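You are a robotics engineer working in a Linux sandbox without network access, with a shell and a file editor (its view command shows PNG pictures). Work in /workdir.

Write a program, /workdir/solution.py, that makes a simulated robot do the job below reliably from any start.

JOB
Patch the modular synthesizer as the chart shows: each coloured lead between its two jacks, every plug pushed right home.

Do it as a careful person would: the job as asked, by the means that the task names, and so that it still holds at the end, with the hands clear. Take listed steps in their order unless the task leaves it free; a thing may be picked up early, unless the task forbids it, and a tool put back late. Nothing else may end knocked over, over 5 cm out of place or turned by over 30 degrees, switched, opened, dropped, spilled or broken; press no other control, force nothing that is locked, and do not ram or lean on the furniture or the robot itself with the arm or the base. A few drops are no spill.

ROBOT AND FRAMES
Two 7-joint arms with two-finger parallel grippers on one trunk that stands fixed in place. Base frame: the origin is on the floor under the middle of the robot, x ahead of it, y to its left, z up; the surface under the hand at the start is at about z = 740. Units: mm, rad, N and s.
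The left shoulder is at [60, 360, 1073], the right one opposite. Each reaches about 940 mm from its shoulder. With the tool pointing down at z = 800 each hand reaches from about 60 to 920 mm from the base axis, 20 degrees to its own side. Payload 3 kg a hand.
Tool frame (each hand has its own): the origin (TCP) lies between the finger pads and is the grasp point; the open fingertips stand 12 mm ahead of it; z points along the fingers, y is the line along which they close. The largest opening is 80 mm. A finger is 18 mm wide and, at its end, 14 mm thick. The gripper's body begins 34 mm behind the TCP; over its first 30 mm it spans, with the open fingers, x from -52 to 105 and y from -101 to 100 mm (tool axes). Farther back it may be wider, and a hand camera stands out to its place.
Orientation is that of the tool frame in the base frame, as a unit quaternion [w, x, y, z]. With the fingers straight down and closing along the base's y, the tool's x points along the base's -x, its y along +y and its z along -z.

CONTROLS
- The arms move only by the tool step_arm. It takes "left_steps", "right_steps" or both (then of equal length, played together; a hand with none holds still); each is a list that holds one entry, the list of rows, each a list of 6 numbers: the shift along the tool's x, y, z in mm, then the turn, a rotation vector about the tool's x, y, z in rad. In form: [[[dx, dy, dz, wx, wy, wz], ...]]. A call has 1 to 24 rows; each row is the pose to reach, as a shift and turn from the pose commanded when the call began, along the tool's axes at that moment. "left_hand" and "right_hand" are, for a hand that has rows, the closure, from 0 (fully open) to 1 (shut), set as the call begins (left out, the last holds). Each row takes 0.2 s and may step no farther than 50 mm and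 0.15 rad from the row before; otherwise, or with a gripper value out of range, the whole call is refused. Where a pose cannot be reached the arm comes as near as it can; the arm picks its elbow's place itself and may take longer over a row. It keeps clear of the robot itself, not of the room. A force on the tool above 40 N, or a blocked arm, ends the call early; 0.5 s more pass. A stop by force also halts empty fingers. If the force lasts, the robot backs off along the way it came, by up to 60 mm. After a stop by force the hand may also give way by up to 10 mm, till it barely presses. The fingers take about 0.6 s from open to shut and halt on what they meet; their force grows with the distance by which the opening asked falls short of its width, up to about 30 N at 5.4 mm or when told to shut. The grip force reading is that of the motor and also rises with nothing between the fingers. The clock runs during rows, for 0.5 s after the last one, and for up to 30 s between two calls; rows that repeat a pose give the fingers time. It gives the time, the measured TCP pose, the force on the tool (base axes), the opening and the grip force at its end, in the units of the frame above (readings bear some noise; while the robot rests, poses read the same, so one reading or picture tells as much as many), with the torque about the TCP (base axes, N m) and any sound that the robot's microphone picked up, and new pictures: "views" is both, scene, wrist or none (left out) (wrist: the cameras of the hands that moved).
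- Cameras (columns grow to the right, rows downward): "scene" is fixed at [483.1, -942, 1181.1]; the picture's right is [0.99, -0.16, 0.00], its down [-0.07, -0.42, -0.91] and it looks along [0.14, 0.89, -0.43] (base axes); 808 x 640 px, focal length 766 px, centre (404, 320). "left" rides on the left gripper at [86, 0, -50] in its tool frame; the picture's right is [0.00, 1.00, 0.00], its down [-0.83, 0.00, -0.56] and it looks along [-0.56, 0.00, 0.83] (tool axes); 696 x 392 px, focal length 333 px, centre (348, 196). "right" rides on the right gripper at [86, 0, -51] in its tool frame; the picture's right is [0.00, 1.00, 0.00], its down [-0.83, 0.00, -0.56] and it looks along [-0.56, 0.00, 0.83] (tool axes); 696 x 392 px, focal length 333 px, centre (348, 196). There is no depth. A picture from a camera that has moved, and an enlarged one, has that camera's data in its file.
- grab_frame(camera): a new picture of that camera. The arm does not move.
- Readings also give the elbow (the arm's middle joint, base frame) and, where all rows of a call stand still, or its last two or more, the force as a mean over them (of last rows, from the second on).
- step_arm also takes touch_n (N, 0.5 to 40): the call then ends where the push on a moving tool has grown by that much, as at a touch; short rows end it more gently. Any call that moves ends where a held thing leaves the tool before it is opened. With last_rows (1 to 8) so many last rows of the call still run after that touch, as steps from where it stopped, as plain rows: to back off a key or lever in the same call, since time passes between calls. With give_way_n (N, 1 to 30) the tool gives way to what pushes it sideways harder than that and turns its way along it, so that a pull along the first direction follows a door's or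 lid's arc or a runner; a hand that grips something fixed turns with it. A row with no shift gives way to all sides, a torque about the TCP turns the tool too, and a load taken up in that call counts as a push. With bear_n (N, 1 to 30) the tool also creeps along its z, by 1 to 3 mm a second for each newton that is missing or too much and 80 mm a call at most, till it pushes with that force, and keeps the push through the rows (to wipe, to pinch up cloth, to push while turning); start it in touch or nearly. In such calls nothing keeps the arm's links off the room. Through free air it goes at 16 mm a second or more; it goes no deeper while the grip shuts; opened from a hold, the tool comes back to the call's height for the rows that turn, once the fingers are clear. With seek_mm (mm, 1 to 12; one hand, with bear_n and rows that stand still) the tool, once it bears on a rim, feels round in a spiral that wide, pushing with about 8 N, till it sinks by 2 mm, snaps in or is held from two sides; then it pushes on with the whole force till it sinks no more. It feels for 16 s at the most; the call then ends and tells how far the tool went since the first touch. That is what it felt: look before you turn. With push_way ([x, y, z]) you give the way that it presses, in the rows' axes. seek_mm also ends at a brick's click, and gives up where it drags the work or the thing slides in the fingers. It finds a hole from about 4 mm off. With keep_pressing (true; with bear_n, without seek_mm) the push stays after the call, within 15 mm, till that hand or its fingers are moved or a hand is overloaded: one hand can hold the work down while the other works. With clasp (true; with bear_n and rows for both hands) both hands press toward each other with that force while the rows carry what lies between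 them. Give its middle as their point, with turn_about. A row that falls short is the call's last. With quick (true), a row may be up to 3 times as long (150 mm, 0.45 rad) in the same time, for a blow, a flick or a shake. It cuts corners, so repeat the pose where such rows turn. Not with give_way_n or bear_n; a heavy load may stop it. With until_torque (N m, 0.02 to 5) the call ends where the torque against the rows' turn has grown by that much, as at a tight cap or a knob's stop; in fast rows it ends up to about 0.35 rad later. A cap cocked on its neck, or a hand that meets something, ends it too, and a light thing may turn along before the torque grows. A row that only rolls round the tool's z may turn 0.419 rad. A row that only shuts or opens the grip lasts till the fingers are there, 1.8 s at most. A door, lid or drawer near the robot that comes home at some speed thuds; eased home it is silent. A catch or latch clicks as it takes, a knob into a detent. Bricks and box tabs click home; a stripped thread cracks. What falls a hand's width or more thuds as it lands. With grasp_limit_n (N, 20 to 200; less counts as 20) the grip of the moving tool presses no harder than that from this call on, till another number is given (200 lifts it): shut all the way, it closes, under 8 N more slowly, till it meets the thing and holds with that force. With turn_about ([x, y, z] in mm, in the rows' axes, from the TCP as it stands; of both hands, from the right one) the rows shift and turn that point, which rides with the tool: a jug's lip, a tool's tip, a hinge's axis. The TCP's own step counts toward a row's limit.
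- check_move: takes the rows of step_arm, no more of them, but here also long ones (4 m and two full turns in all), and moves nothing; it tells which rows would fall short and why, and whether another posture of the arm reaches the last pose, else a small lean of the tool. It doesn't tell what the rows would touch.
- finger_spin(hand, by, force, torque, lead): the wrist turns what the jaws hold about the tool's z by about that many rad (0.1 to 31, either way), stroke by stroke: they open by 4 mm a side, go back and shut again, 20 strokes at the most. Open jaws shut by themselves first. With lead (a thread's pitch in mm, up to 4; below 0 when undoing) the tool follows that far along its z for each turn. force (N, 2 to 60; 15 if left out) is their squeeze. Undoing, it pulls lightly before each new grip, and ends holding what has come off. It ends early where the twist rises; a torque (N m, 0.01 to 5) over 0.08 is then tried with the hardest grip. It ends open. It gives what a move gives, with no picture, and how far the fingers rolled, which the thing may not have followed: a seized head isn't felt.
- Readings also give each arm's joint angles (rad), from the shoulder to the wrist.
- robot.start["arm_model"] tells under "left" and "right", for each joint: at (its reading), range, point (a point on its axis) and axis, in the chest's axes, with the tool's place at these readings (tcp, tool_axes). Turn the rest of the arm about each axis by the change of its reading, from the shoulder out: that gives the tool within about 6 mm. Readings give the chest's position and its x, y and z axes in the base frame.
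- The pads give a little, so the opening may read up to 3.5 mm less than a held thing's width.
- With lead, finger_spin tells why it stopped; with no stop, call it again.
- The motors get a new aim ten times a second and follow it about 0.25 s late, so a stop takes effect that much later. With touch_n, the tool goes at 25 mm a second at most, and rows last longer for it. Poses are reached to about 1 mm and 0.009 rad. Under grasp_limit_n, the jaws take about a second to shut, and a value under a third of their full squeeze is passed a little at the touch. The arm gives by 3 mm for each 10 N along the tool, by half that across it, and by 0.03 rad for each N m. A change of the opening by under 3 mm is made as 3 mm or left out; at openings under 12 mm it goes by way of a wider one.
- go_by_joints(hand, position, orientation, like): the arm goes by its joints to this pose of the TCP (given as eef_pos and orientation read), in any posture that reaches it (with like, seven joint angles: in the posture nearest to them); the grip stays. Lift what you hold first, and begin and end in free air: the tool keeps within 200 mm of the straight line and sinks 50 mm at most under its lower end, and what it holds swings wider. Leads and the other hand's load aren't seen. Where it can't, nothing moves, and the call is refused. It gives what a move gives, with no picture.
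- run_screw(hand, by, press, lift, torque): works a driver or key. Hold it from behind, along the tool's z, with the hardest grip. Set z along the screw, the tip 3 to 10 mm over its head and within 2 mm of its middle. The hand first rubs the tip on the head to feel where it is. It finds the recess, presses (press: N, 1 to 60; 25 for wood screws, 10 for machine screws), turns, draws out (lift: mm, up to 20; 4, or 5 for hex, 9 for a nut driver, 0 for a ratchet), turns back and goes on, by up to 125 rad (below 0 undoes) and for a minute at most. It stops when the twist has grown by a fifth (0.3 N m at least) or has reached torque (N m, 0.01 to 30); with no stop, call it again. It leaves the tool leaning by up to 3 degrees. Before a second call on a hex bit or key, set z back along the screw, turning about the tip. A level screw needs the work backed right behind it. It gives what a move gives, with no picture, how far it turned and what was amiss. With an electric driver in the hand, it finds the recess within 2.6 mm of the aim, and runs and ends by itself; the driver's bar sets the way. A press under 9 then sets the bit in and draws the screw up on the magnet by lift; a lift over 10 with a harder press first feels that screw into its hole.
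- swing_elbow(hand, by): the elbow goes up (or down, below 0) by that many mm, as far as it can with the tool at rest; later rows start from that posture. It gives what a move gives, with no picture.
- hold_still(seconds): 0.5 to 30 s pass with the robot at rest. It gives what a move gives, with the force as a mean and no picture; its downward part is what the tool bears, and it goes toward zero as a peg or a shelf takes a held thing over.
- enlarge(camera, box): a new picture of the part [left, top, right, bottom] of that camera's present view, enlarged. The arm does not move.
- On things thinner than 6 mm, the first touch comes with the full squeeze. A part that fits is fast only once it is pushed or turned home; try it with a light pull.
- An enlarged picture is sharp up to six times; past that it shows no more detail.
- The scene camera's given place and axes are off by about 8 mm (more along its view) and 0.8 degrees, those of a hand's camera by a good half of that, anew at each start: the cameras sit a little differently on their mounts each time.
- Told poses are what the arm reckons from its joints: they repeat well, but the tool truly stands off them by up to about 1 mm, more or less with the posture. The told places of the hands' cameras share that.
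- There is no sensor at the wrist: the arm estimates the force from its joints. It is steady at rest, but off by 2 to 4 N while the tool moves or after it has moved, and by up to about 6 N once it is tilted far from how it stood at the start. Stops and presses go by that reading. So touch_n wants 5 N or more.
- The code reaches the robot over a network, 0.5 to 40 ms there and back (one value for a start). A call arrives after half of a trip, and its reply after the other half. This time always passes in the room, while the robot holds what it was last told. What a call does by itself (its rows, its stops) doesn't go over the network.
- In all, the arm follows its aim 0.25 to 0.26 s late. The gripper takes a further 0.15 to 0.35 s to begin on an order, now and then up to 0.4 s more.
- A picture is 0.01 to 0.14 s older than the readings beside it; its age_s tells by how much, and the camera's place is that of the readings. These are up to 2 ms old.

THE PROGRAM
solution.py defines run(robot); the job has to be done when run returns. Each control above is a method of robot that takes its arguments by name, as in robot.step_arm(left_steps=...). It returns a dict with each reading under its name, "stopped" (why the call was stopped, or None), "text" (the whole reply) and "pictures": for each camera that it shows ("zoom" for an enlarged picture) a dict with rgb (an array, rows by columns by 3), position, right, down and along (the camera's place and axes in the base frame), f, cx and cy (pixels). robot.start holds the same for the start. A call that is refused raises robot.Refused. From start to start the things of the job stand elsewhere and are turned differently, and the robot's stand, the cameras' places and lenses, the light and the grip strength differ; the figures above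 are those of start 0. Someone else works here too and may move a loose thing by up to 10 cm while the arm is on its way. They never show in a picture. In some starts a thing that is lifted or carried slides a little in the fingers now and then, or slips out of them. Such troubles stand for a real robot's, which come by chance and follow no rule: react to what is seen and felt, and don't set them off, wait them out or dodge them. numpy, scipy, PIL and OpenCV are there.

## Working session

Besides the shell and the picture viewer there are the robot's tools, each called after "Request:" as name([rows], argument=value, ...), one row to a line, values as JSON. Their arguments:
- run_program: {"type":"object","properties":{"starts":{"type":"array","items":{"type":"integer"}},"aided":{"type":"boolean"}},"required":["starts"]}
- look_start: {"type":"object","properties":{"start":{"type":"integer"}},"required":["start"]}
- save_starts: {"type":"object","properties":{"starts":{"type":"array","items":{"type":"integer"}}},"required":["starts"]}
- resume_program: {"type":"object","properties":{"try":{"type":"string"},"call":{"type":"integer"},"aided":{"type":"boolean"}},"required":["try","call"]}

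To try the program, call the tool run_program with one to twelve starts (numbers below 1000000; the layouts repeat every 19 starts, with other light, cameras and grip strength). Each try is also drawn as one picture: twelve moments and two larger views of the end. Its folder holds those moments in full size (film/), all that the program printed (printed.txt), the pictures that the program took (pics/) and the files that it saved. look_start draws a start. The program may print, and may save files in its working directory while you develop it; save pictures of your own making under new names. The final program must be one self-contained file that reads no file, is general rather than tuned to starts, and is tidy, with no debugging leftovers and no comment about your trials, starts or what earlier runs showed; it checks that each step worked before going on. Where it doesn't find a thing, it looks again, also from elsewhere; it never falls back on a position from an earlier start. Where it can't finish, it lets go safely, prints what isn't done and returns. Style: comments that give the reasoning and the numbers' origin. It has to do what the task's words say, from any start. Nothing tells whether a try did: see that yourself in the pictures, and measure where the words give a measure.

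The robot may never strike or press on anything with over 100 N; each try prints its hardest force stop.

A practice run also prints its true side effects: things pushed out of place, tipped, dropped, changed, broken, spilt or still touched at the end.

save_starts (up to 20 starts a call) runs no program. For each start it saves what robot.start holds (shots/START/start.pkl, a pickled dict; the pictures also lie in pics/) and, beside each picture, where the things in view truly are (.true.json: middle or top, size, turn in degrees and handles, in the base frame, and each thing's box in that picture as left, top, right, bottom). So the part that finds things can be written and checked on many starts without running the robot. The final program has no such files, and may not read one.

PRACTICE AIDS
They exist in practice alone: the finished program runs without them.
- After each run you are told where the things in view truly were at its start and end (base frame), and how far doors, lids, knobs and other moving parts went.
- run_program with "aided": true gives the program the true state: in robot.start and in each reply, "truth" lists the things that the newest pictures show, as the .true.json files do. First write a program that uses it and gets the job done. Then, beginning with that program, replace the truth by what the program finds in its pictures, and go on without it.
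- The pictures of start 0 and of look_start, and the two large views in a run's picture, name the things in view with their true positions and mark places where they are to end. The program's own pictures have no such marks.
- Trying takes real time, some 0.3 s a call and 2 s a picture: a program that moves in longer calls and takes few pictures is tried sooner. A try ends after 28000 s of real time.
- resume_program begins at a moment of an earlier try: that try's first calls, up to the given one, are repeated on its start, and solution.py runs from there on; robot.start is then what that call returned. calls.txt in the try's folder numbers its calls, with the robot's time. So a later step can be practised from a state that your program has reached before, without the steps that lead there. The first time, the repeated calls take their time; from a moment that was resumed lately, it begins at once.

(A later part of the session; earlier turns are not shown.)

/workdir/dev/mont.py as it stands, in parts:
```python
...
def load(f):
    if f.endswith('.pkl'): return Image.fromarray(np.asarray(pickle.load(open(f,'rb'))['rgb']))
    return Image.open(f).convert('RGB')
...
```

```bash
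cd /workdir; for s in 18 6 11; do echo == $s; cat runs/008_start$s/printed.txt | cut -c1-260 | head -80; done
```

```text
== 18
WALL 1798532800.8297317
move2 right t=1.6 real=1.6 err=[-0.6 -0.3 -0.1] [0.14 0.03 0.08] q=[0.15, -0.131, 0.162, 2.484, 0.01, 0.438, 0.044] stop=None
move2 left t=1.6 real=1.6 err=[-0.7  0.7  0.5] [0.07 0.   0.07] q=[0.173, -0.133, 0.14, 2.485, -0.003, 0.44, 0.054] stop=None
pic p000 left
pic p001 left
pic p002 right
pic p003 right
move2 right t=3.9 real=1.4 err=[1.1 0.1 0.6] [-0.22 -0.17  0.07] q=[0.026, 0.539, 0.024, 1.346, 0.012, 1.848, 0.051] stop=None
move2 left t=3.9 real=1.4 err=[ 1.3 -0.4 -1.2] [ 0.   -0.17  0.  ] q=[0.042, 0.539, 0.002, 1.351, 0.024, 1.841, 0.042] stop=None
pic p004 left
pic p005 right
move2 right t=5.7 real=1.1 err=[-0.6  0.8 -0.4] [0.   0.13 0.  ] q=[0.192, 0.661, 0.105, 1.436, 0.082, 1.552, 0.271] stop=None
move2 left t=5.7 real=1.1 err=[-1.4 -0.7  0. ] [-0.22  0.27  0.06] q=[0.208, 0.658, 0.084, 1.44, 0.096, 1.553, 0.26] stop=None
pic p006 left
pic p007 left
pic p008 right
pic p009 right
move2 right t=8.7 real=2.0 err=[-0.1 -0.3  1. ] [-0.02  0.22  0.09] q=[0.047, 0.393, 0.269, 1.918, -0.229, 0.899, -0.953] stop=None
move2 left t=8.7 real=2.0 err=[0.1 0.3 0.7] [ 0.23 -0.24 -0.34] q=[0.07, 0.389, 0.244, 1.922, -0.225, 0.89, -0.956] stop=None
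pic p010 left
pic p011 left
pic p012 right
pic p013 right
move2 right t=11.3 real=2.6 err=[ 0.5  0.3 -0.3] [ 0.19 -0.51 -0.24] q=[-0.073, 0.363, 0.426, 1.977, -0.414, 0.747, -2.002] stop=None
move2 left t=11.3 real=2.6 err=[0.3 0.3 0.4] [0.   0.14 0.14] q=[-0.054, 0.361, 0.405, 1.972, -0.396, 0.759, -2.018] stop=None
pic p014 left
pic p015 left
pic p016 right
pic p017 right
move2 right t=15.4 real=4.7 err=[ 0.  -0.4  0.5] [-0.26  0.32  0.13] q=[-0.096, -0.187, 0.246, 2.435, 0.007, 1.065, -0.213] stop=None
move2 left t=15.4 real=4.7 err=[-0.7  0.  -0.7] [-0.15 -0.18  0.12] q=[-0.075, -0.19, 0.225, 2.447, 0.01, 1.047, -0.211] stop=None
pic p018 left
pic p019 left
pic p020 right
pic p021 right
pic p022 scene
move right t=17.6 real=2.7 err=[-0.32  0.59  0.9 ] [ 0.24 -0.11 -0.08] F=[0.5, 0.3, 0.9] T=[-0.01, -0.06, 0.04] op=22.0 gf=0.2 q=[0.068, 0.091, 0.408, 2.573, -0.065, 0.656, 0.024] stop=None
pic p023 right
pic p024 right
move right t=18.8 real=1.1 err=[ 0.38 -0.31  0.6 ] [-0.08  0.37  0.09] F=[0.8, 1.9, -0.6] T=[-0.22, 0.14, 0.01] op=22.0 gf=0.0 q=[0.304, 0.321, 0.068, 2.663, -0.504, -0.007, 0.361] stop=None
pic p025 right
pic p026 right
move right t=20.1 real=1.4 err=[-0.12 -0.71 -0.3 ] [-0.06 -0.21  0.18] F=[-0.8, 0.3, 2.9] T=[-0.19, -0.05, 0.2] op=22.0 gf=0.1 q=[0.478, 0.454, -0.106, 2.627, -0.524, -0.131, 0.403] stop=stopped in row 2 (right hand): the force on the tool passed its limit at 
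grip right 1.0 10.1 26.8 [0.5, 1.3, 0.2] None
pic p027 right
pic p028 right
move right t=22.9 real=3.4 err=[0.07 0.08 0.4 ] [0.05 0.29 0.2 ] F=[2.4, 3.6, -0.1] T=[-0.16, 0.08, -0.03] op=10.1 gf=27.1 q=[0.513, 0.351, -0.155, 2.759, -0.532, -0.157, 0.396] stop=None
move right t=24.1 real=3.2 err=[ 0.15  0.08 -0.9 ] [-0.12 -0.22 -0.42] F=[2.3, 2.3, -1.3] T=[-0.19, -0.02, 0.01] op=10.1 gf=27.0 q=[0.667, 0.26, -0.304, 2.899, -0.483, -0.202, 0.361] stop=None
move right t=25.5 real=4.5 err=[-1.31 -0.08 -0.4 ] [-0.08 -0.1   0.07] F=[0.6, 1.6, 0.4] T=[-0.09, -0.06, 0.1] op=10.1 gf=27.4 q=[0.764, -0.049, -0.466, 3.032, -0.588, -0.023, 0.379] stop=None
pic p029 scene
move right t=27.5 real=5.3 err=[ 1.29 -0.38  1.3 ] [0.19 0.22 0.07] F=[-0.5, 1.4, -0.4] T=[-0.15, -0.15, -0.02] op=10.1 gf=26.9 q=[0.946, -0.738, -0.616, 2.99, -0.613, 0.702, 0.377] stop=None
pic p030 scene
pic p031 right
move right t=29.1 real=4.2 err=[-0.01 -0.28 -0.3 ] [ 0.06 -0.18  0.07] F=[0.2, 2.4, -1.7] T=[-0.26, -0.04, -0.3] op=10.1 gf=27.3 q=[0.993, -0.958, -0.483, 2.819, -0.48, 1.084, 0.356] stop=None
pic p032 scene
move left t=31.7 real=6.7 err=[0.44 0.79 0.  ] [-0.02  0.01  0.14] F=[-0.8, 0.4, 0.0] T=[0.0, -0.13, -0.01] op=22.0 gf=0.0 q=[0.094, 0.202, 0.37, 2.419, -0.131, 0.712, 0.033] stop=None
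pic p033 left
pic p034 left
move left t=33.7 real=4.6 err=[-0.4  -0.91  0.1 ] [ 0.07  0.1  -0.08] F=[1.0, -1.1, 0.9] T=[0.21, 0.08, 0.0] op=22.0 gf=0.1 q=[0.255, 0.386, 0.138, 2.536, -0.414, 0.058, 0.246] stop=None
pic p035 left
pic p036 left
move left t=34.8 real=1.4 err=[ 0.4   0.09 -0.2 ] [ 0.07  0.1  -0.08] F=[0.6, -0.6, 2.3] T=[0.19, 0.01, 0.06] op=22.0 gf=0.1 q=[0.346, 0.499, 0.038, 2.496, -0.442, -0.024, 0.278] stop=None
grip left 1.0 10.1 27.6 [0.5, -0.6, 2.4] None
pic p037 left
pic p038 left
move left t=37.7 real=3.7 err=[ 2.49 -1.71  0.  ] [-0.35 -0.51 -0.01] F=[8.3, -6.0, -1.0] T=[0.35, -0.01, -0.05] op=10.1 gf=27.2 q=[0.377, 0.4, -0.009, 2.634, -0.456, -0.082, 0.286] stop=None
move left t=39.2 real=4.7 err=[ 0.17  0.29 -0.1 ] [ 0.13 -0.04  0.15] F=[8.0, -5.4, -0.1] T=[0.37, 0.04, -0.04] op=10.1 gf=27.0 q=[0.405, 0.293, -0.058, 2.772, -0.468, -0.105, 0.283] stop=None
move left t=40.6 real=5.7 err=[-0.61  0.84  0.7 ] [0.29 0.16 0.29] F=[7.5, -3.7, -4.2] T=[0.27, 0.2, 0.06] op=10.1 gf=26.5 q=[-0.14, 0.028, 0.578, 2.925, -0.037, 0.024, -0.063] stop=None
pic p039 scene
move left t=42.5 real=6.8 err=[-1.51  0.64 -2.3 ] [ 0.15  0.3  -0.34] F=[3.5, -2.9, -5.1] T=[0.17, -0.01, -0.08] op=10.1 gf=27.3 q=[-0.044, -0.529, 0.588, 2.876, 0.529, 0.607, -0.464] stop=None
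pic p040 scene
pic p041 left
move left t=44.1 real=5.7 err=[-0.11  0.74  3.  ] [-0.02 -0.11  0.25] F=[-1.0, 0.9, -0.4] T=[0.06, 0.05, -0.08] op=10.1 gf=27.3 q=[-0.065, -0.763, 0.48, 2.71, 0.436, 0.995, -0.428] stop=None
pic p042 scene
WALL 1798532800.8297317 107.92476868629456
== 6
WALL 1798532800.801088
move2 right t=1.6 real=1.1 err=[ 0.1 -0.6  0.2] [0.08 0.14 0.31] q=[0.168, -0.131, 0.143, 2.482, 0.007, 0.443, 0.042] stop=None
move2 left t=1.6 real=1.1 err=[-0.4  0.2 -0.2] [-0.16  0.03  0.03] q=[0.138, -0.131, 0.175, 2.484, 0.016, 0.44, 0.042] stop=None
pic p000 left
pic p001 left
pic p002 right
pic p003 right
move2 right t=3.9 real=1.3 err=[-0.3  0.6 -0.1] [-0.07 -0.17 -0.22] q=[0.037, 0.532, 0.007, 1.358, 0.024, 1.84, 0.047] stop=None
move2 left t=3.9 real=1.3 err=[ 0.8 -0.5 -0.1] [ 0.07 -0.28  0.22] q=[0.016, 0.536, 0.037, 1.353, 0.012, 1.841, 0.056] stop=None
pic p004 left
pic p005 right
move2 right t=5.5 real=1.2 err=[-0.6 -0.3  0.5] [-0.14  0.02 -0.08] q=[0.204, 0.658, 0.089, 1.44, 0.089, 1.55, 0.265] stop=None
move2 left t=5.5 real=1.2 err=[-1.9 -0.7  0.6] [-0.03  0.38 -0.11] q=[0.185, 0.661, 0.115, 1.435, 0.075, 1.559, 0.272] stop=None
pic p006 left
pic p007 left
pic p008 right
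pic p009 right
move2 right t=8.4 real=3.3 err=[ 1.  -0.1  0.1] [ 0.11 -0.12  0.1 ] q=[0.063, 0.393, 0.251, 1.92, -0.223, 0.89, -0.955] stop=None
move2 left t=8.4 real=3.3 err=[-0.3  0.7  0.3] [ 0.17 -0.49 -0.35] q=[0.038, 0.389, 0.278, 1.929, -0.243, 0.885, -0.944] stop=None
pic p010 left
pic p011 left
pic p012 right
pic p013 right
move2 right t=10.9 real=2.7 err=[-0.7 -0.2 -0.1] [-0.26  0.09 -0.05] q=[-0.058, 0.361, 0.41, 1.972, -0.405, 0.763, -2.012] stop=None
move2 left t=10.9 real=2.7 err=[ 0.9  0.2 -0.2] [0.14 0.53 0.17] q=[-0.084, 0.372, 0.438, 1.962, -0.414, 0.777, -2.007] stop=None
pic p014 left
pic p015 left
pic p016 right
pic p017 right
move2 right t=15.0 real=4.0 err=[ 0.1 -0.3 -1.2] [ 0.12 -0.07 -0.23] q=[-0.082, -0.187, 0.232, 2.443, 0.01, 1.051, -0.209] stop=None
move2 left t=15.0 real=4.0 err=[-0.5 -0.2 -1.3] [-0.27 -0.16  0.13] q=[-0.108, -0.192, 0.257, 2.447, 0.021, 1.047, -0.218] stop=None
pic p018 left
pic p019 left
pic p020 right
pic p021 right
pic p022 scene
move right t=16.6 real=1.1 err=[-0.83  1.06  0.7 ] [-0.    0.15  0.39] F=[-3.2, -0.8, -0.6] T=[0.14, -0.4, 0.0] op=22.0 gf=0.0 q=[-0.002, 0.127, 0.302, 2.519, -0.133, 0.677, -0.155] stop=None
pic p023 right
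pic p024 right
move right t=17.8 real=2.6 err=[0.   0.16 0.1 ] [ 0.23  0.04 -0.06] F=[-3.2, 0.1, -0.4] T=[0.03, -0.32, 0.05] op=22.0 gf=0.1 q=[0.038, 0.346, 0.188, 2.634, -0.258, 0.002, -0.087] stop=None
pic p025 right
pic p026 right
move right t=19.1 real=1.5 err=[-0.5  -0.54 -0.8 ] [-0.18 -0.19 -0.1 ] F=[-2.3, -0.3, 0.9] T=[0.12, -0.3, -0.1] op=21.8 gf=0.2 q=[0.155, 0.466, 0.07, 2.599, -0.271, -0.093, -0.07] stop=stopped in row 2 (right hand): the force on the tool passed its limit at 40
grip right 1.0 10.1 25.8 [-2.8, -0.8, 1.6] None
pic p027 right
pic p028 right
move right t=22.1 real=2.9 err=[ 0.23 -0.14 -0.2 ] [ 0.21  0.16 -0.17] F=[-0.3, 0.3, -2.3] T=[0.03, -0.06, -0.07] op=10.1 gf=25.8 q=[0.079, 0.367, 0.101, 2.728, -0.297, -0.117, -0.087] stop=None
move right t=23.2 real=3.0 err=[-0.05  0.36  0.8 ] [-0.06  0.2   0.04] F=[-2.3, -1.3, -1.1] T=[0.39, -0.27, -0.09] op=10.1 gf=26.3 q=[0.026, 0.26, 0.11, 2.855, -0.323, -0.136, -0.105] stop=None
move right t=24.9 real=3.6 err=[-0.41 -0.14 -1.2 ] [ 0.07 -0.25  0.06] F=[-1.3, -1.6, -0.9] T=[0.29, -0.12, -0.13] op=10.1 gf=26.1 q=[-1.457, 0.099, 1.477, 2.967, -0.565, 0.012, 0.019] stop=None
pic p029 scene
move right t=26.8 real=5.1 err=[0.59 0.06 0.5 ] [ 0.15 -0.1  -0.07] F=[-1.6, -1.8, -0.2] T=[0.1, -0.22, -0.12] op=10.1 gf=26.0 q=[-2.197, 0.78, 2.244, 2.911, -0.794, 0.763, 0.194] stop=None
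pic p030 scene
pic p031 right
move right t=28.5 real=4.3 err=[-0.01  0.16  0.7 ] [-0.28  0.13  0.02] F=[-1.1, -1.1, -0.8] T=[0.23, -0.16, -0.1] op=10.1 gf=26.3 q=[-2.185, 0.976, 2.459, 2.745, -0.604, 1.131, 0.154] stop=None
pic p032 scene
move left t=30.2 real=4.9 err=[0.08 0.17 0.6 ] [ 0.09  0.27 -0.1 ] F=[-1.2, -0.7, 1.4] T=[-0.05, -0.07, 0.0] op=22.4 gf=0.1 q=[-0.056, 0.459, 0.234, 1.998, -0.187, 0.88, -0.091] stop=None
pic p033 left
pic p034 left
move left t=31.4 real=3.3 err=[ 0.64 -0.03 -0.2 ] [-0.01 -0.4   0.02] F=[-0.3, -2.2, 1.7] T=[0.3, 0.23, 0.04] op=22.4 gf=0.1 q=[-0.063, 0.574, 0.195, 2.162, -0.239, 0.246, -0.065] stop=None
pic p035 left
pic p036 left
move left t=32.5 real=2.6 err=[-0.36 -0.03  1.9 ] [-0.23  0.23 -0.01] F=[-2.7, 0.0, 9.9] T=[-0.09, 0.15, -0.2] op=22.4 gf=0.2 q=[-0.047, 0.656, 0.173, 2.133, -0.251, 0.201, -0.059] stop=None
grip left 1.0 10.0 26.0 [-2.1, -2.7, 6.8] None
pic p037 left
pic p038 left
move left t=35.2 real=4.5 err=[ 0.02  1.88 -2.2 ] [0.22 0.14 0.02] F=[0.6, -1.9, -0.5] T=[0.32, 0.13, -0.02] op=9.9 gf=26.2 q=[-0.068, 0.559, 0.166, 2.281, -0.262, 0.147, -0.063] stop=None
move left t=36.3 real=3.8 err=[ 0.11 -1.3   0.1 ] [0.22 0.14 0.02] F=[1.6, -1.0, -0.4] T=[0.11, 0.34, 0.06] op=9.9 gf=25.6 q=[-0.108, 0.452, 0.185, 2.426, -0.258, 0.11, -0.079] stop=None
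move left t=37.7 real=4.1 err=[-0.57  1.26 -0.7 ] [-0.07 -0.15  0.01] F=[0.5, -1.8, 0.3] T=[0.1, 0.07, -0.06] op=9.9 gf=26.3 q=[-0.269, 0.26, 0.335, 2.562, -0.164, 0.166, -0.175] stop=None
pic p039 scene
move left t=38.7 real=3.7 err=[ -1.07  -0.64 -64.8 ] [-0.01 -0.4   0.02] F=[0.3, -1.5, -1.1] T=[0.25, 0.09, -0.05] op=0.0 gf=18.6 q=[-0.367, 0.059, 0.48, 2.576, 0.063, 0.339, -0.333] stop=stopped in row 4 (left hand): the held thing left the tool; the commande
pic p040 scene
pic p041 left
move left t=40.8 real=3.3 err=[ 0.03  0.46 -0.1 ] [-0.1  -0.26  0.01] F=[0.8, -1.2, -0.6] T=[0.08, 0.1, -0.03] op=0.0 gf=18.6 q=[-0.328, -0.307, 0.415, 2.41, 0.232, 0.855, -0.443] stop=None
pic p042 scene
WALL 1798532800.801088 98.86990308761597
== 11
WALL 1798532811.4242847
move2 right t=1.4 real=1.5 err=[-0.3  0.6  0.4] [-0.18 -0.13  0.02] q=[0.173, -0.131, 0.141, 2.484, -0.007, 0.438, 0.058] stop=None
move2 left t=1.4 real=1.5 err=[-0.6 -0.1  0.3] [0.29 0.11 0.23] q=[0.202, -0.129, 0.112, 2.482, -0.017, 0.443, 0.07] stop=None
pic p000 left
pic p001 left
pic p002 right
pic p003 right
move2 right t=3.6 real=1.5 err=[ 0.5 -0.9 -0.6] [ 0.3   0.19 -0.21] q=[0.038, 0.543, 0.0, 1.346, 0.03, 1.85, 0.04] stop=None
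move2 left t=3.6 real=1.5 err=[ 1.  -0.2 -0.4] [-0.29 -0.17 -0.15] q=[0.065, 0.539, -0.03, 1.349, 0.038, 1.843, 0.03] stop=None
pic p004 left
pic p005 right
move2 right t=5.4 real=1.4 err=[-0.6 -0.6 -0.8] [0.06 0.13 0.22] q=[0.208, 0.66, 0.082, 1.44, 0.091, 1.55, 0.258] stop=None
move2 left t=5.4 real=1.4 err=[-0.3 -0.3 -0.6] [ 0.14 -0.09  0.08] q=[0.23, 0.658, 0.054, 1.438, 0.105, 1.55, 0.255] stop=None
pic p006 left
pic p007 left
pic p008 right
pic p009 right
move2 right t=8.5 real=3.7 err=[0.3 0.8 0.7] [-0.33 -0.49  0.03] q=[0.073, 0.389, 0.244, 1.923, -0.229, 0.887, -0.946] stop=None
move2 left t=8.5 real=3.7 err=[0.  0.1 0.4] [ 0.05 -0.1  -0.1 ] q=[0.096, 0.387, 0.216, 1.923, -0.206, 0.888, -0.965] stop=None
pic p010 left
pic p011 left
pic p012 right
pic p013 right
move2 right t=11.0 real=2.7 err=[-0.3 -0.3  0.5] [0.14 0.35 0.22] q=[-0.058, 0.36, 0.408, 1.972, -0.389, 0.763, -2.03] stop=None
move2 left t=11.0 real=2.7 err=[-0.3  0.2 -0.2] [-0.1   0.24 -0.33] q=[-0.031, 0.356, 0.38, 1.976, -0.375, 0.754, -2.04] stop=None
pic p014 left
pic p015 left
pic p016 right
pic p017 right
move2 right t=15.1 real=4.1 err=[-0.7  0.3 -0.9] [ 0.16 -0.31 -0.36] q=[-0.077, -0.192, 0.227, 2.449, 0.012, 1.047, -0.208] stop=None
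move2 left t=15.1 real=4.1 err=[-0.9 -0.5 -0.6] [ 0.08 -0.23  0.21] q=[-0.051, -0.19, 0.202, 2.447, 0.003, 1.049, -0.202] stop=None
pic p018 left
pic p019 left
pic p020 right
pic p021 right
pic p022 scene
move right t=16.7 real=1.0 err=[ 0.12  0.26 -0.4 ] [-0.14  0.14  0.03] F=[1.2, -0.4, 1.0] T=[-0.03, 0.07, 0.0] op=22.4 gf=0.0 q=[-0.054, 0.257, 0.227, 2.327, -0.101, 0.747, 0.023] stop=None
pic p023 right
pic p024 right
move right t=18.0 real=0.9 err=[-0.77  0.36  0.4 ] [-0.1  -0.06  0.01] F=[2.3, -1.3, 1.4] T=[0.23, 0.4, 0.04] op=22.4 gf=0.1 q=[0.03, 0.417, 0.099, 2.466, -0.253, 0.089, 0.141] stop=None
pic p025 right
pic p026 right
move right t=19.0 real=0.7 err=[-0.27 -0.94 -0.3 ] [ 0.03 -0.04 -0.09] F=[1.4, -0.3, 1.7] T=[0.01, 0.23, -0.03] op=22.4 gf=0.1 q=[0.075, 0.525, 0.047, 2.429, -0.271, 0.016, 0.159] stop=None
grip right 1.0 10.1 25.9 [1.7, 0.2, 1.2] None
pic p027 right
pic p028 right
move right t=22.0 real=4.0 err=[3.41 1.96 0.2 ] [ 0.14 -0.15  0.16] F=[11.6, 5.5, -3.5] T=[0.08, 0.4, -0.04] op=10.1 gf=26.3 q=[0.075, 0.426, 0.038, 2.564, -0.279, -0.026, 0.157] stop=None
move right t=23.3 real=5.3 err=[ 0.48  2.46 -0.8 ] [ 0.32 -0.13  0.63] F=[10.4, 8.5, -4.9] T=[0.31, 0.27, 0.15] op=10.6 gf=25.8 q=[0.066, 0.325, 0.031, 2.707, -0.291, -0.07, 0.15] stop=None
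move right t=24.5 real=3.9 err=[  7.21  -0.09 -18.1 ] [-0.33  0.26 -0.34] F=[0.9, -0.3, -0.4] T=[0.12, 0.15, 0.08] op=0.0 gf=18.2 q=[-0.026, 0.166, 0.117, 2.803, -0.271, 0.005, 0.136] stop=stopped in row 3 (right hand): the held thing left the tool; the comman
pic p029 scene
move right t=26.3 real=1.8 err=[-0.69  0.21  0.3 ] [-0.1  -0.17  0.24] F=[2.0, -1.3, -1.4] T=[0.38, 0.29, -0.26] op=0.0 gf=17.9 q=[-0.15, -0.396, 0.356, 2.817, 0.276, 0.538, -0.265] stop=None
pic p030 scene
pic p031 right
move right t=27.9 real=1.2 err=[ 1.11 -0.49 -0.1 ] [ 0.14  0.2  -0.3 ] F=[0.3, 0.7, -1.4] T=[-0.01, 0.0, -0.09] op=0.0 gf=18.0 q=[-0.148, -0.599, 0.291, 2.656, 0.236, 0.904, -0.244] stop=None
pic p032 scene
move left t=30.1 real=1.8 err=[ 0.24 -1.09  0.7 ] [0.13 0.17 0.21] F=[1.6, -1.9, 0.1] T=[0.16, 0.2, -0.05] op=22.6 gf=0.1 q=[0.035, 0.393, 0.195, 2.115, 0.066, 0.771, 0.716] stop=None
pic p033 left
pic p034 left
move left t=31.5 real=0.9 err=[ 0.    0.41 -0.9 ] [-0.24 -0.07 -0.16] F=[1.5, 0.1, 0.9] T=[-0.16, 0.22, 0.05] op=22.6 gf=0.1 q=[0.29, 0.522, -0.068, 2.218, -0.293, 0.286, 1.047] stop=None
pic p035 left
pic p036 left
move left t=32.5 real=2.0 err=[-0.3  -0.49  1.3 ] [ 0.15 -0.2  -0.13] F=[0.3, 0.1, 6.3] T=[-0.35, 0.25, 0.06] op=22.6 gf=0.0 q=[0.321, 0.609, -0.099, 2.189, -0.309, 0.229, 1.077] stop=None
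grip left 1.0 10.1 25.9 [2.1, 0.1, 4.3] None
pic p037 left
pic p038 left
move left t=35.5 real=4.1 err=[-0.51  0.41 -1.2 ] [-0.04  0.33  0.35] F=[1.3, 0.6, 1.6] T=[-0.07, 0.17, 0.11] op=10.1 gf=26.3 q=[0.389, 0.527, -0.117, 2.293, -0.311, 0.222, 1.14] stop=None
move left t=36.6 real=3.9 err=[-0.33 -0.09  0.3 ] [ 0.12 -0.09 -0.13] F=[1.2, 0.2, 0.5] T=[0.04, 0.15, -0.05] op=10.1 gf=26.3 q=[0.487, 0.44, -0.155, 2.393, -0.34, 0.215, 1.218] stop=None
move left t=37.9 real=4.1 err=[ 0.39 -0.14 -0.7 ] [ 0.09  0.02 -0.13] F=[1.8, 0.3, -0.1] T=[0.02, 0.29, -0.11] op=10.1 gf=25.2 q=[0.532, 0.269, -0.148, 2.477, -0.337, 0.312, 1.248] stop=None
pic p039 scene
move left t=39.7 real=6.4 err=[-0.11  1.06  0.8 ] [-0.07 -0.03  0.44] F=[2.0, -0.9, -0.2] T=[0.12, 0.12, -0.06] op=10.1 gf=26.2 q=[0.518, -0.054, -0.112, 2.459, -0.244, 0.649, 1.145] stop=None
pic p040 scene
pic p041 left
move left t=41.5 real=5.3 err=[-0.01  0.16 -0.3 ] [-0.24 -0.07 -0.16] F=[1.0, -0.3, 0.6] T=[0.03, 0.11, -0.01] op=10.1 gf=26.0 q=[0.518, -0.22, -0.093, 2.332, -0.201, 0.935, 1.077] stop=None
pic p042 scene
WALL 1798532811.4242847 91.10722994804382
```

```bash
cd /workdir; cat dev/mont.py; ls runs/008_start0 | head -80; cat runs/008_start18/calls.txt | head -60 | cut -c1-400
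```

```text
import sys,pickle,numpy as np
from PIL import Image,ImageDraw
def load(f):
    if f.endswith('.pkl'): return Image.fromarray(np.asarray(pickle.load(open(f,'rb'))['rgb']))
    return Image.open(f).convert('RGB')
out=sys.argv[1]; cols=int(sys.argv[2]); sc=float(sys.argv[3]); fs=sys.argv[4:]
ims=[load(f) for f in fs]
ims=[i.resize((int(i.width*sc),int(i.height*sc)),Image.LANCZOS) for i in ims]
w=max(i.width for i in ims); rows=[ims[i:i+cols] for i in range(0,len(ims),cols)]
H=sum(max(i.height for i in r) for r in rows)
M=Image.new('RGB',(w*cols,H)); y=0;k=0
for r in rows:
    for j,i in enumerate(r):
        M.paste(i,(j*w,y)); ImageDraw.Draw(M).text((j*w+3,y+3),fs[k].split('/')[-1],fill=(255,255,0));k+=1
    y+=max(i.height for i in r)
M.save(out)
calls.txt
film
film.png
p000.pkl
p001.pkl
p002.pkl
p003.pkl
p004.pkl
p005.pkl
p006.pkl
p007.pkl
p008.pkl
p009.pkl
p010.pkl
p011.pkl
p012.pkl
p013.pkl
p014.pkl
p015.pkl
p016.pkl
p017.pkl
p018.pkl
p019.pkl
p020.pkl
p021.pkl
p022.pkl
p023.pkl
p024.pkl
p025.pkl
p026.pkl
p027.pkl
p028.pkl
p029.pkl
p030.pkl
p031.pkl
p032.pkl
p033.pkl
p034.pkl
p035.pkl
p036.pkl
p037.pkl
p038.pkl
p039.pkl
p040.pkl
p041.pkl
p042.pkl
pics
printed.txt
solution.py
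1 1.6 s step_arm
2 1.7 s grab_frame
3 1.7 s enlarge
4 1.8 s grab_frame
5 1.8 s enlarge
6 3.9 s step_arm
7 3.9 s grab_frame
8 4.0 s grab_frame
9 5.7 s step_arm
10 5.7 s grab_frame
11 5.8 s enlarge
12 5.8 s grab_frame
13 5.9 s enlarge
14 8.7 s step_arm
15 8.8 s grab_frame
16 8.8 s enlarge
17 8.9 s grab_frame
18 8.9 s enlarge
19 11.3 s step_arm
20 11.3 s grab_frame
21 11.4 s enlarge
22 11.4 s grab_frame
23 11.5 s enlarge
24 15.4 s step_arm
25 15.5 s grab_frame
26 15.5 s enlarge
27 15.6 s grab_frame
28 15.6 s enlarge
29 15.7 s grab_frame
30 17.6 s step_arm
31 17.6 s grab_frame
32 17.7 s enlarge
33 18.8 s step_arm
34 18.9 s grab_frame
35 18.9 s enlarge
36 20.1 s step_arm
37 21.7 s step_arm
38 21.7 s grab_frame
39 21.8 s enlarge
40 22.9 s step_arm
41 24.1 s step_arm
42 25.5 s step_arm
43 25.6 s grab_frame
44 27.5 s step_arm
45 27.5 s grab_frame
46 27.6 s enlarge
47 29.1 s step_arm
48 29.2 s grab_frame
49 31.7 s step_arm
50 31.7 s grab_frame
51 31.8 s enlarge
52 33.7 s step_arm
53 33.8 s grab_frame
54 33.8 s enlarge
55 34.8 s step_arm
56 36.5 s step_arm
57 36.5 s grab_frame
58 36.6 s enlarge
59 37.7 s step_arm
60 39.2 s step_arm
```

View /workdir/start0/pics/000_scene.png

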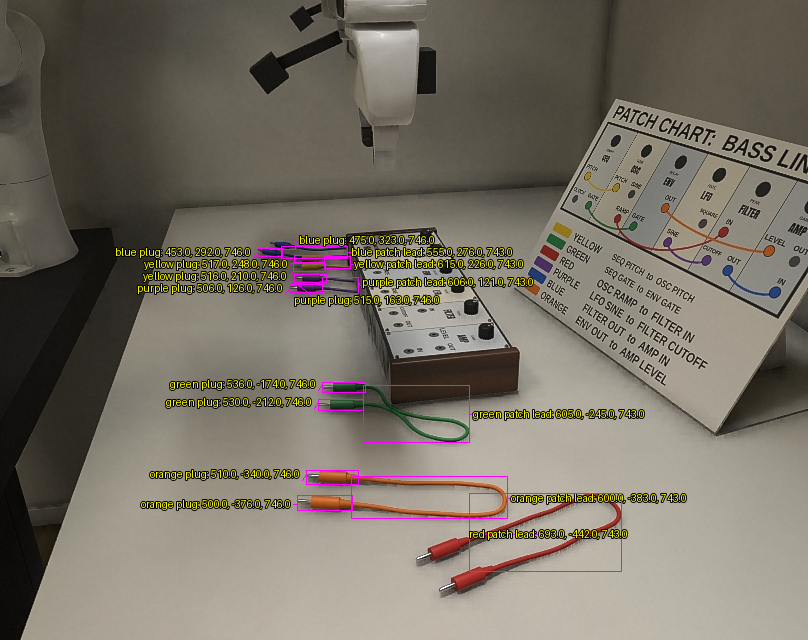

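```bash
cd /workdir/dev; R=../runs/008_start18; python3 mont.py m0.png 2 1 $R/p000.pkl $R/p002.pkl $R/p001.pkl $R/p003.pkl $R/p004.pkl $R/p005.pkl $R/p006.pkl $R/p008.pkl; python3 mont.py m1.png 2 1 $R/p007.pkl $R/p009.pkl $R/p010.pkl $R/p012.pkl $R/p014.pkl $R/p016.pkl $R/p018.pkl $R/p019.pkl
```

```text
(no output)
```

View /workdir/dev/m0.png

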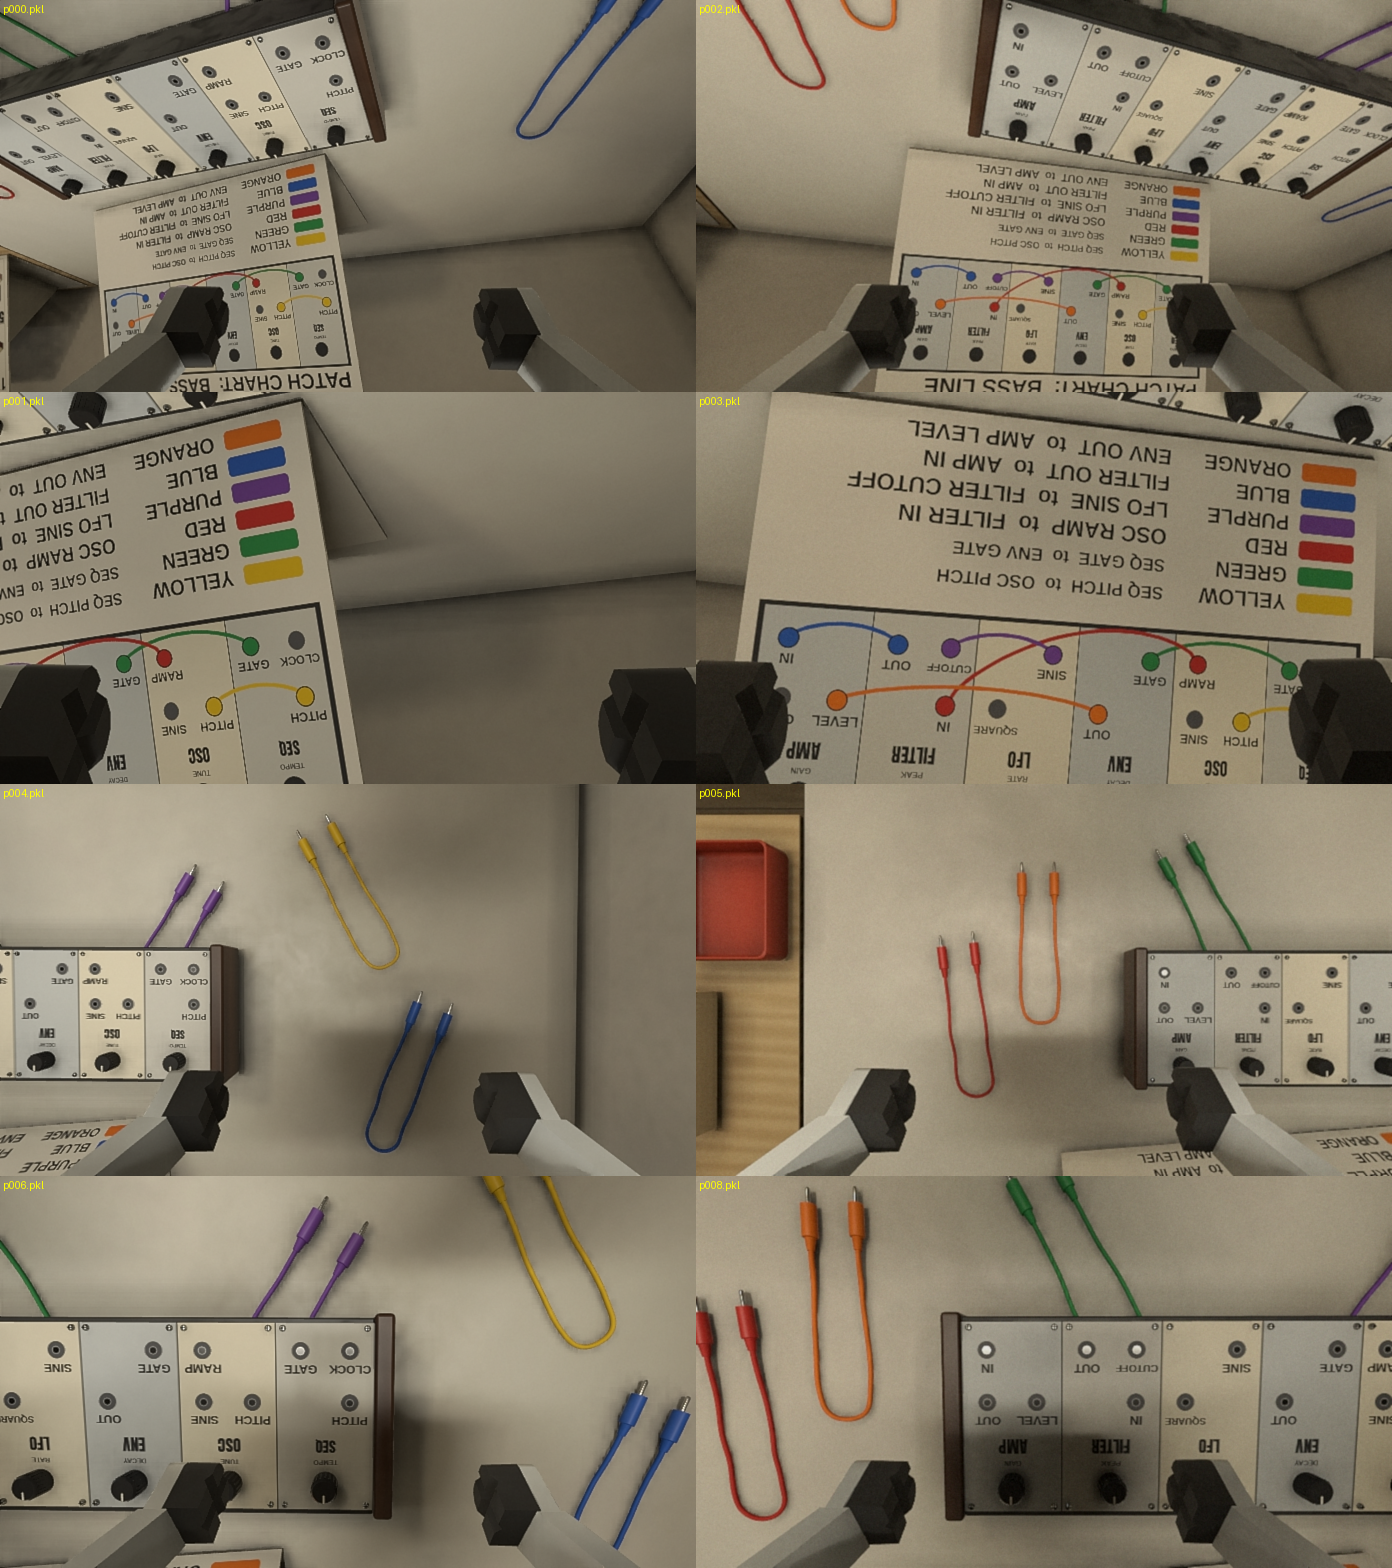

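View /workdir/dev/m1.png

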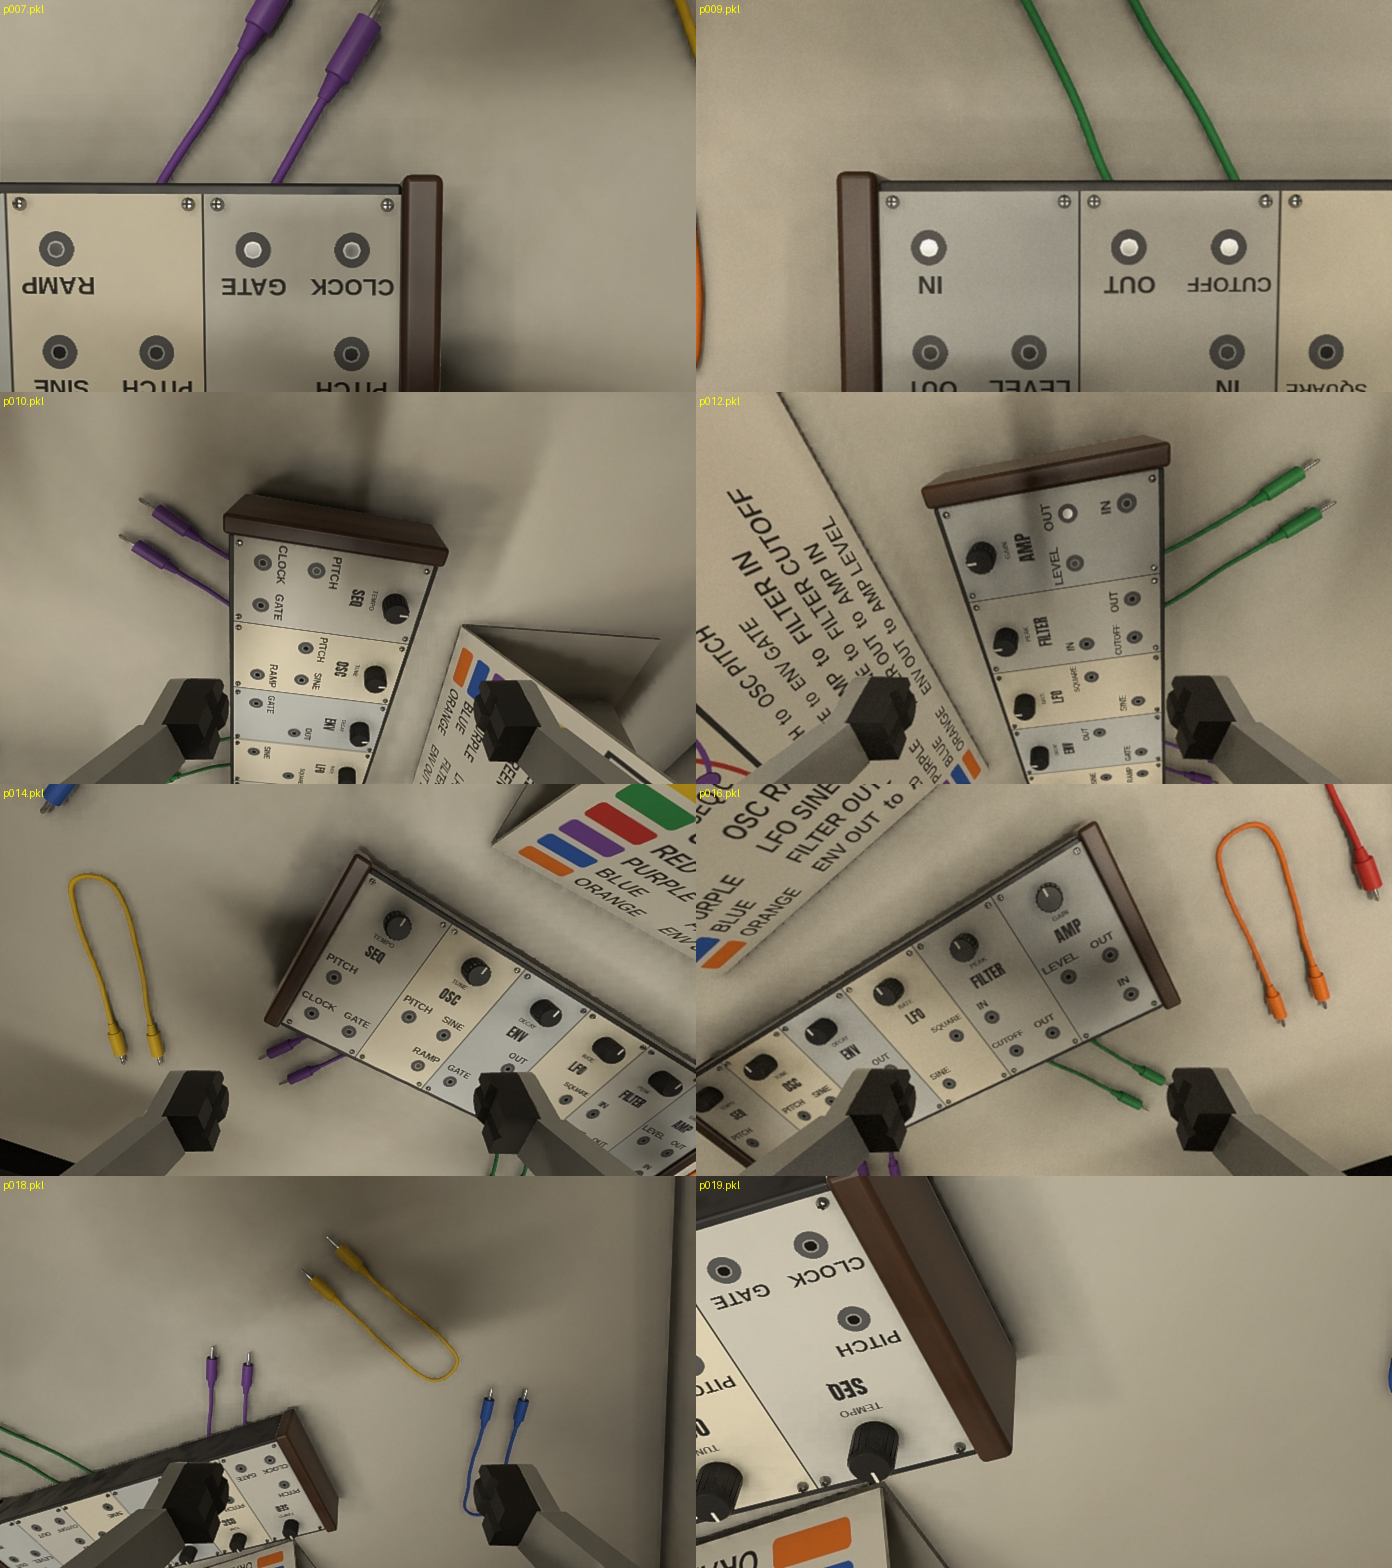

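```bash
cd /workdir/dev; cat kin.py; cat e3.py; cat e4.py; ls ../runs/005_start0 ../runs/006_start0 ../runs/007_start0 | tr '\n' ' '; python3 -c "
import pickle
s=pickle.load(open('../shots/0/start.pkl','rb'))
import pprint; pprint.pprint(s['arm_model']['right'],width=200)"
```

```text
import pickle,numpy as np
from scipy.spatial.transform import Rotation as Rot
np.set_printoptions(precision=2, suppress=True, linewidth=160)
st=pickle.load(open('/workdir/shots/0/start.pkl','rb'))
DOWN=np.diag([-1.,1,-1])
def Rz(a): return Rot.from_euler('z',a,degrees=True).as_matrix()
def Ry(a): return Rot.from_euler('y',a,degrees=True).as_matrix()
def Rx(a): return Rot.from_euler('x',a,degrees=True).as_matrix()
def rod(a,t):
    K=np.array([[0,-a[2],a[1]],[a[2],0,-a[0]],[-a[1],a[0],0]]); return np.eye(3)+np.sin(t)*K+(1-np.cos(t))*K@K
class Arm:
    def __init__(s,h):
        m=st['arm_model'][h]; s.q0=np.array(m['at']); s.rng=np.array(m['range']); s.P=np.array(m['point'])+[0,0,1073]; s.A=np.array(m['axis']); s.A/=np.linalg.norm(s.A,axis=1)[:,None]
        s.tcp=np.array(m['tcp'])+[0,0,1073]; s.R=np.array(m['tool_axes']).T
    def fk(s,q):
        R=np.eye(3);t=np.zeros(3);Ps=[];As=[]
        for i in range(7):
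            p=R@s.P[i]+t;a=R@s.A[i];Ps.append(p);As.append(a)
            M=rod(a,q[i]-s.q0[i]);R=M@R;t=M@(t-p)+p
        return R@s.tcp+t,R@s.R,np.array(Ps),np.array(As)
    def ik(s,p,R,q,n=60):
        q=q.copy()
        for _ in range(n):
            x,Q,P,A=s.fk(q)
            e=np.concatenate([(p-x)/300,Rot.from_matrix(R@Q.T).as_rotvec()])
            J=np.vstack([np.cross(A,x-P).T/300,A.T])
            if np.linalg.norm(e)<1e-3: break
            dq=J.T@np.linalg.solve(J@J.T+1e-3*np.eye(6),e); dq*=min(1,.2/np.abs(dq).max())
            q=np.clip(q+dq,s.rng[:,0],s.rng[:,1])
        return q,np.linalg.norm(e),np.linalg.svd(J)[1][-1],P[3]
def plugs(b,col):
    out=[t for t in b.rep.get('truth',[]) if t['name']==col+' plug']
    for t in out: print('   TRUTH',t['name'],t['centre'],t['yaw'],t['tilt'])
    return out
def jack(row,v):
    return Rz(1.08)@np.array([36.*row,v,0])+[604.2,-2.3,792]
def run(robot):
    b=Bot(robot); G='right'; I='left'
    sc=b.pic('scene')
    Rp=Rz(-15)@DOWN; d=Rz(-15)@np.array([-1,0,0]); c=np.array([510,-340,746.])+11.5*d
    b.move(G,[c[0],c[1],800],Rp,grip=0.7)
    b.move(G,[c[0],c[1],760],Rp)
    b.move(G,[c[0],c[1],748],Rp,step=2,touch_n=6)
    b.move(G,b.pose(G)[0]+[0,0,1.0],Rp)
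    b.grip(G,1.0,6)
    zoff=b.pose(G)[0][2]-745.5
    b.pic(G)
    b.move(G,[c[0],c[1],900],Rp,step=25)
    b.move(G,[450,-200,1060],Rz(45)@DOWN,step=25)
    b.pic('scene'); plugs(b,'orange')
    b.upd(robot.hold_still(seconds=1.0))
    b.pic('scene'); plugs(b,'orange')
    t=np.radians(35);u=np.array([0,-1.,0])
    d=u*np.sin(t)-np.array([0,0,np.cos(t)]); n=u*np.cos(t)+np.array([0,0,np.sin(t)])
    Rg=np.stack([d,np.cross(-n,d),-n],1); Ri=np.stack([n,np.cross(d,n),d],1)
    b.move(G,[440,-120,1040],Rg,step=25)
    b.pic('scene'); plugs(b,'orange')
    Hp=np.array([480,-50,900.])
    b.move(G,Hp,Rg,step=25)
    b.pic('scene'); plugs(b,'orange')
    F=Hp-zoff*n+0.5*d
    b.move(I,F-(24+80)*d,Ri,grip=0.6)
    b.pic(I);b.pic(G)
    b.pic('scene',around(sc,Hp,200))
    b.move(I,F-(24+30)*d,Ri,step=15)
    b.pic(I)
    print(robot.check_move(left_steps=[[[0,0,30,0,0,0]]])['text'])
    b.move(I,F-24*d,Ri,step=8)
    print(b.rep['text'])
    b.pic(I);b.pic(G);plugs(b,'orange')
    b.pic('scene',around(sc,Hp,200))
    b.grip(I,1.0,6)
    b.pic(I);plugs(b,'orange')
    b.grip(G,0.7,4)
    b.move(G,Hp+40*n+20*d,Rg,step=15)
    b.pic(I);b.pic(G);plugs(b,'orange')
    b.move(G,[400,-300,1000],DOWN)
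    J=jack(1,17)
    Rv=Rz(120)@DOWN
    b.move(I,[520,0,900],Rz(90)@DOWN,step=25)
    b.pic('scene'); plugs(b,'orange')
    Rv=Rz(90)@DOWN
    b.move(I,J+[0,0,24+13+25],Rv,step=25)
    b.pic('scene'); plugs(b,'orange');b.pic(I)
    b.move(I,J+[0,0,24+13+3],Rv,step=25)
    p=b.pic(I);b.pic(I,around(p,J,116,65))
    b.pic('scene',around(sc,J+[0,0,20],135)); plugs(b,'orange')
    print('J',J,b.pose(I)[0])
def plugs(b,col):
    out=[t for t in b.rep.get('truth',[]) if t['name']==col+' plug']
    for t in out[:1]: print('   TRUTH',t['name'],t['centre'],t['yaw'],t['tilt'])
    return out
def run(robot):
    b=Bot(robot); I='left'
    b.upd(robot.hold_still(seconds=0.5))
    p0,R=b.pose(I)
    J=np.array([639.9,15.4,792])
    def rel(d,n=1,**kw):
        dd=R.T@np.array(d,float)
        rep=b.upd(robot.step_arm(left_steps=[[[*map(float,dd*(i+1)/n),0,0,0] for i in range(n)]],**kw))
        print('rel',np.round(d,1),'->',b.pose(I)[0]-p0,rep['left_wrist_force'],rep['left_ft_torque'],rep['left_opening'],(rep['stopped'] or '')[:20],[l for l in rep['text'].split('\n') if 'sound' in l or 'click' in l or 'hear' in l])
        return rep
    p=b.pic(I);box=around(p,J+[0,0,8],116,100)
    rel([2.8,0.3,0])
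    for k in range(18):
        rep=rel([0,0,-1.6])
        if k%4==0: b.pic(I,box); plugs(b,'orange')
        if rep['left_wrist_force'][2]>21: break
    b.pic(I,box); plugs(b,'orange')
    print(rep['text'])
    sc=b.pic('scene');b.pic('scene',around(sc,J+[0,0,20],135)); plugs(b,'orange')
    for k in range(20):
        rep=rel([0,0,1.6])
        if b.pose(I)[0][2]>p0[2]: break
    b.pic(I,box); plugs(b,'orange')
    for off in ([1,0],[1.8,0],[-1,0],[-1.8,0],[0,1],[0,1.8],[0,-1],[0,-1.8],[0,2.5],[0,-2.5]):
        print('OFF',off)
        rel(p0+[2.8+off[0],.3+off[1],1]-b.pose(I)[0])
        rel(p0+[2.8+off[0],.3+off[1],1]-b.pose(I)[0])
        rel([0,0,-8],4)
        b.pic(I,box)
        rel([0,0,8],2)
../runs/005_start0: calls.txt film film.png p000.pkl p001.pkl p002.pkl p003.pkl p004.pkl p005.pkl p006.pkl p007.pkl p008.pkl p009.pkl p010.pkl p011.pkl p012.pkl p013.pkl p014.pkl p015.pkl p016.pkl p017.pkl p018.pkl p019.pkl p020.pkl p021.pkl pics printed.txt solution.py  ../runs/006_start0: calls.txt film film.png p000.pkl p001.pkl p002.pkl p003.pkl p004.pkl p005.pkl p006.pkl p007.pkl pics printed.txt solution.py  ../runs/007_start0: calls.txt film film.png p000.pkl p001.pkl p002.pkl p003.pkl p004.pkl p005.pkl p006.pkl p007.pkl p008.pkl p009.pkl p010.pkl p011.pkl p012.pkl p013.pkl p014.pkl p015.pkl p016.pkl p017.pkl p018.pkl p019.pkl pics printed.txt solution.py {'at': [0.16493, -0.01222, 0.07487, 2.17869, 0.00175, 0.97354, 0.23859],
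 'axis': [[0.0, 0.0, 1.0], [-0.1642, 0.9864, 0.0], [-0.012, -0.002, 0.9999], [-0.2376, 0.9714, -0.0009], [0.8042, 0.1961, -0.5611], [-0.2366, 0.9716, 0.0006], [0.0013, 0.0009, -1.0]],
 'point': [[60.0, -360.0, 0.0], [60.0, -360.0, 0.0], [56.2, -360.6, 316.0], [136.3, -341.0, 317.0], [490.1, -254.7, 169.8], [490.1, -254.7, 169.8], [575.7, -233.7, 62.9]],
 'range': [[-2.86234, 2.86234], [-1.72788, 1.72788], [-2.86234, 2.86234], [0.10472, 3.03687], [-2.86234, 2.86234], [-0.57596, 3.12414], [-3.64774, 2.07694]],
 'slides': [False, False, False, False, False, False, False],
 'tcp': [575.9, -233.7, -37.1],
 'tool_axes': [[-1.0, -0.0003, -0.0013], [-0.0003, 1.0, 0.0009], [0.0013, 0.0009, -1.0]]}
```

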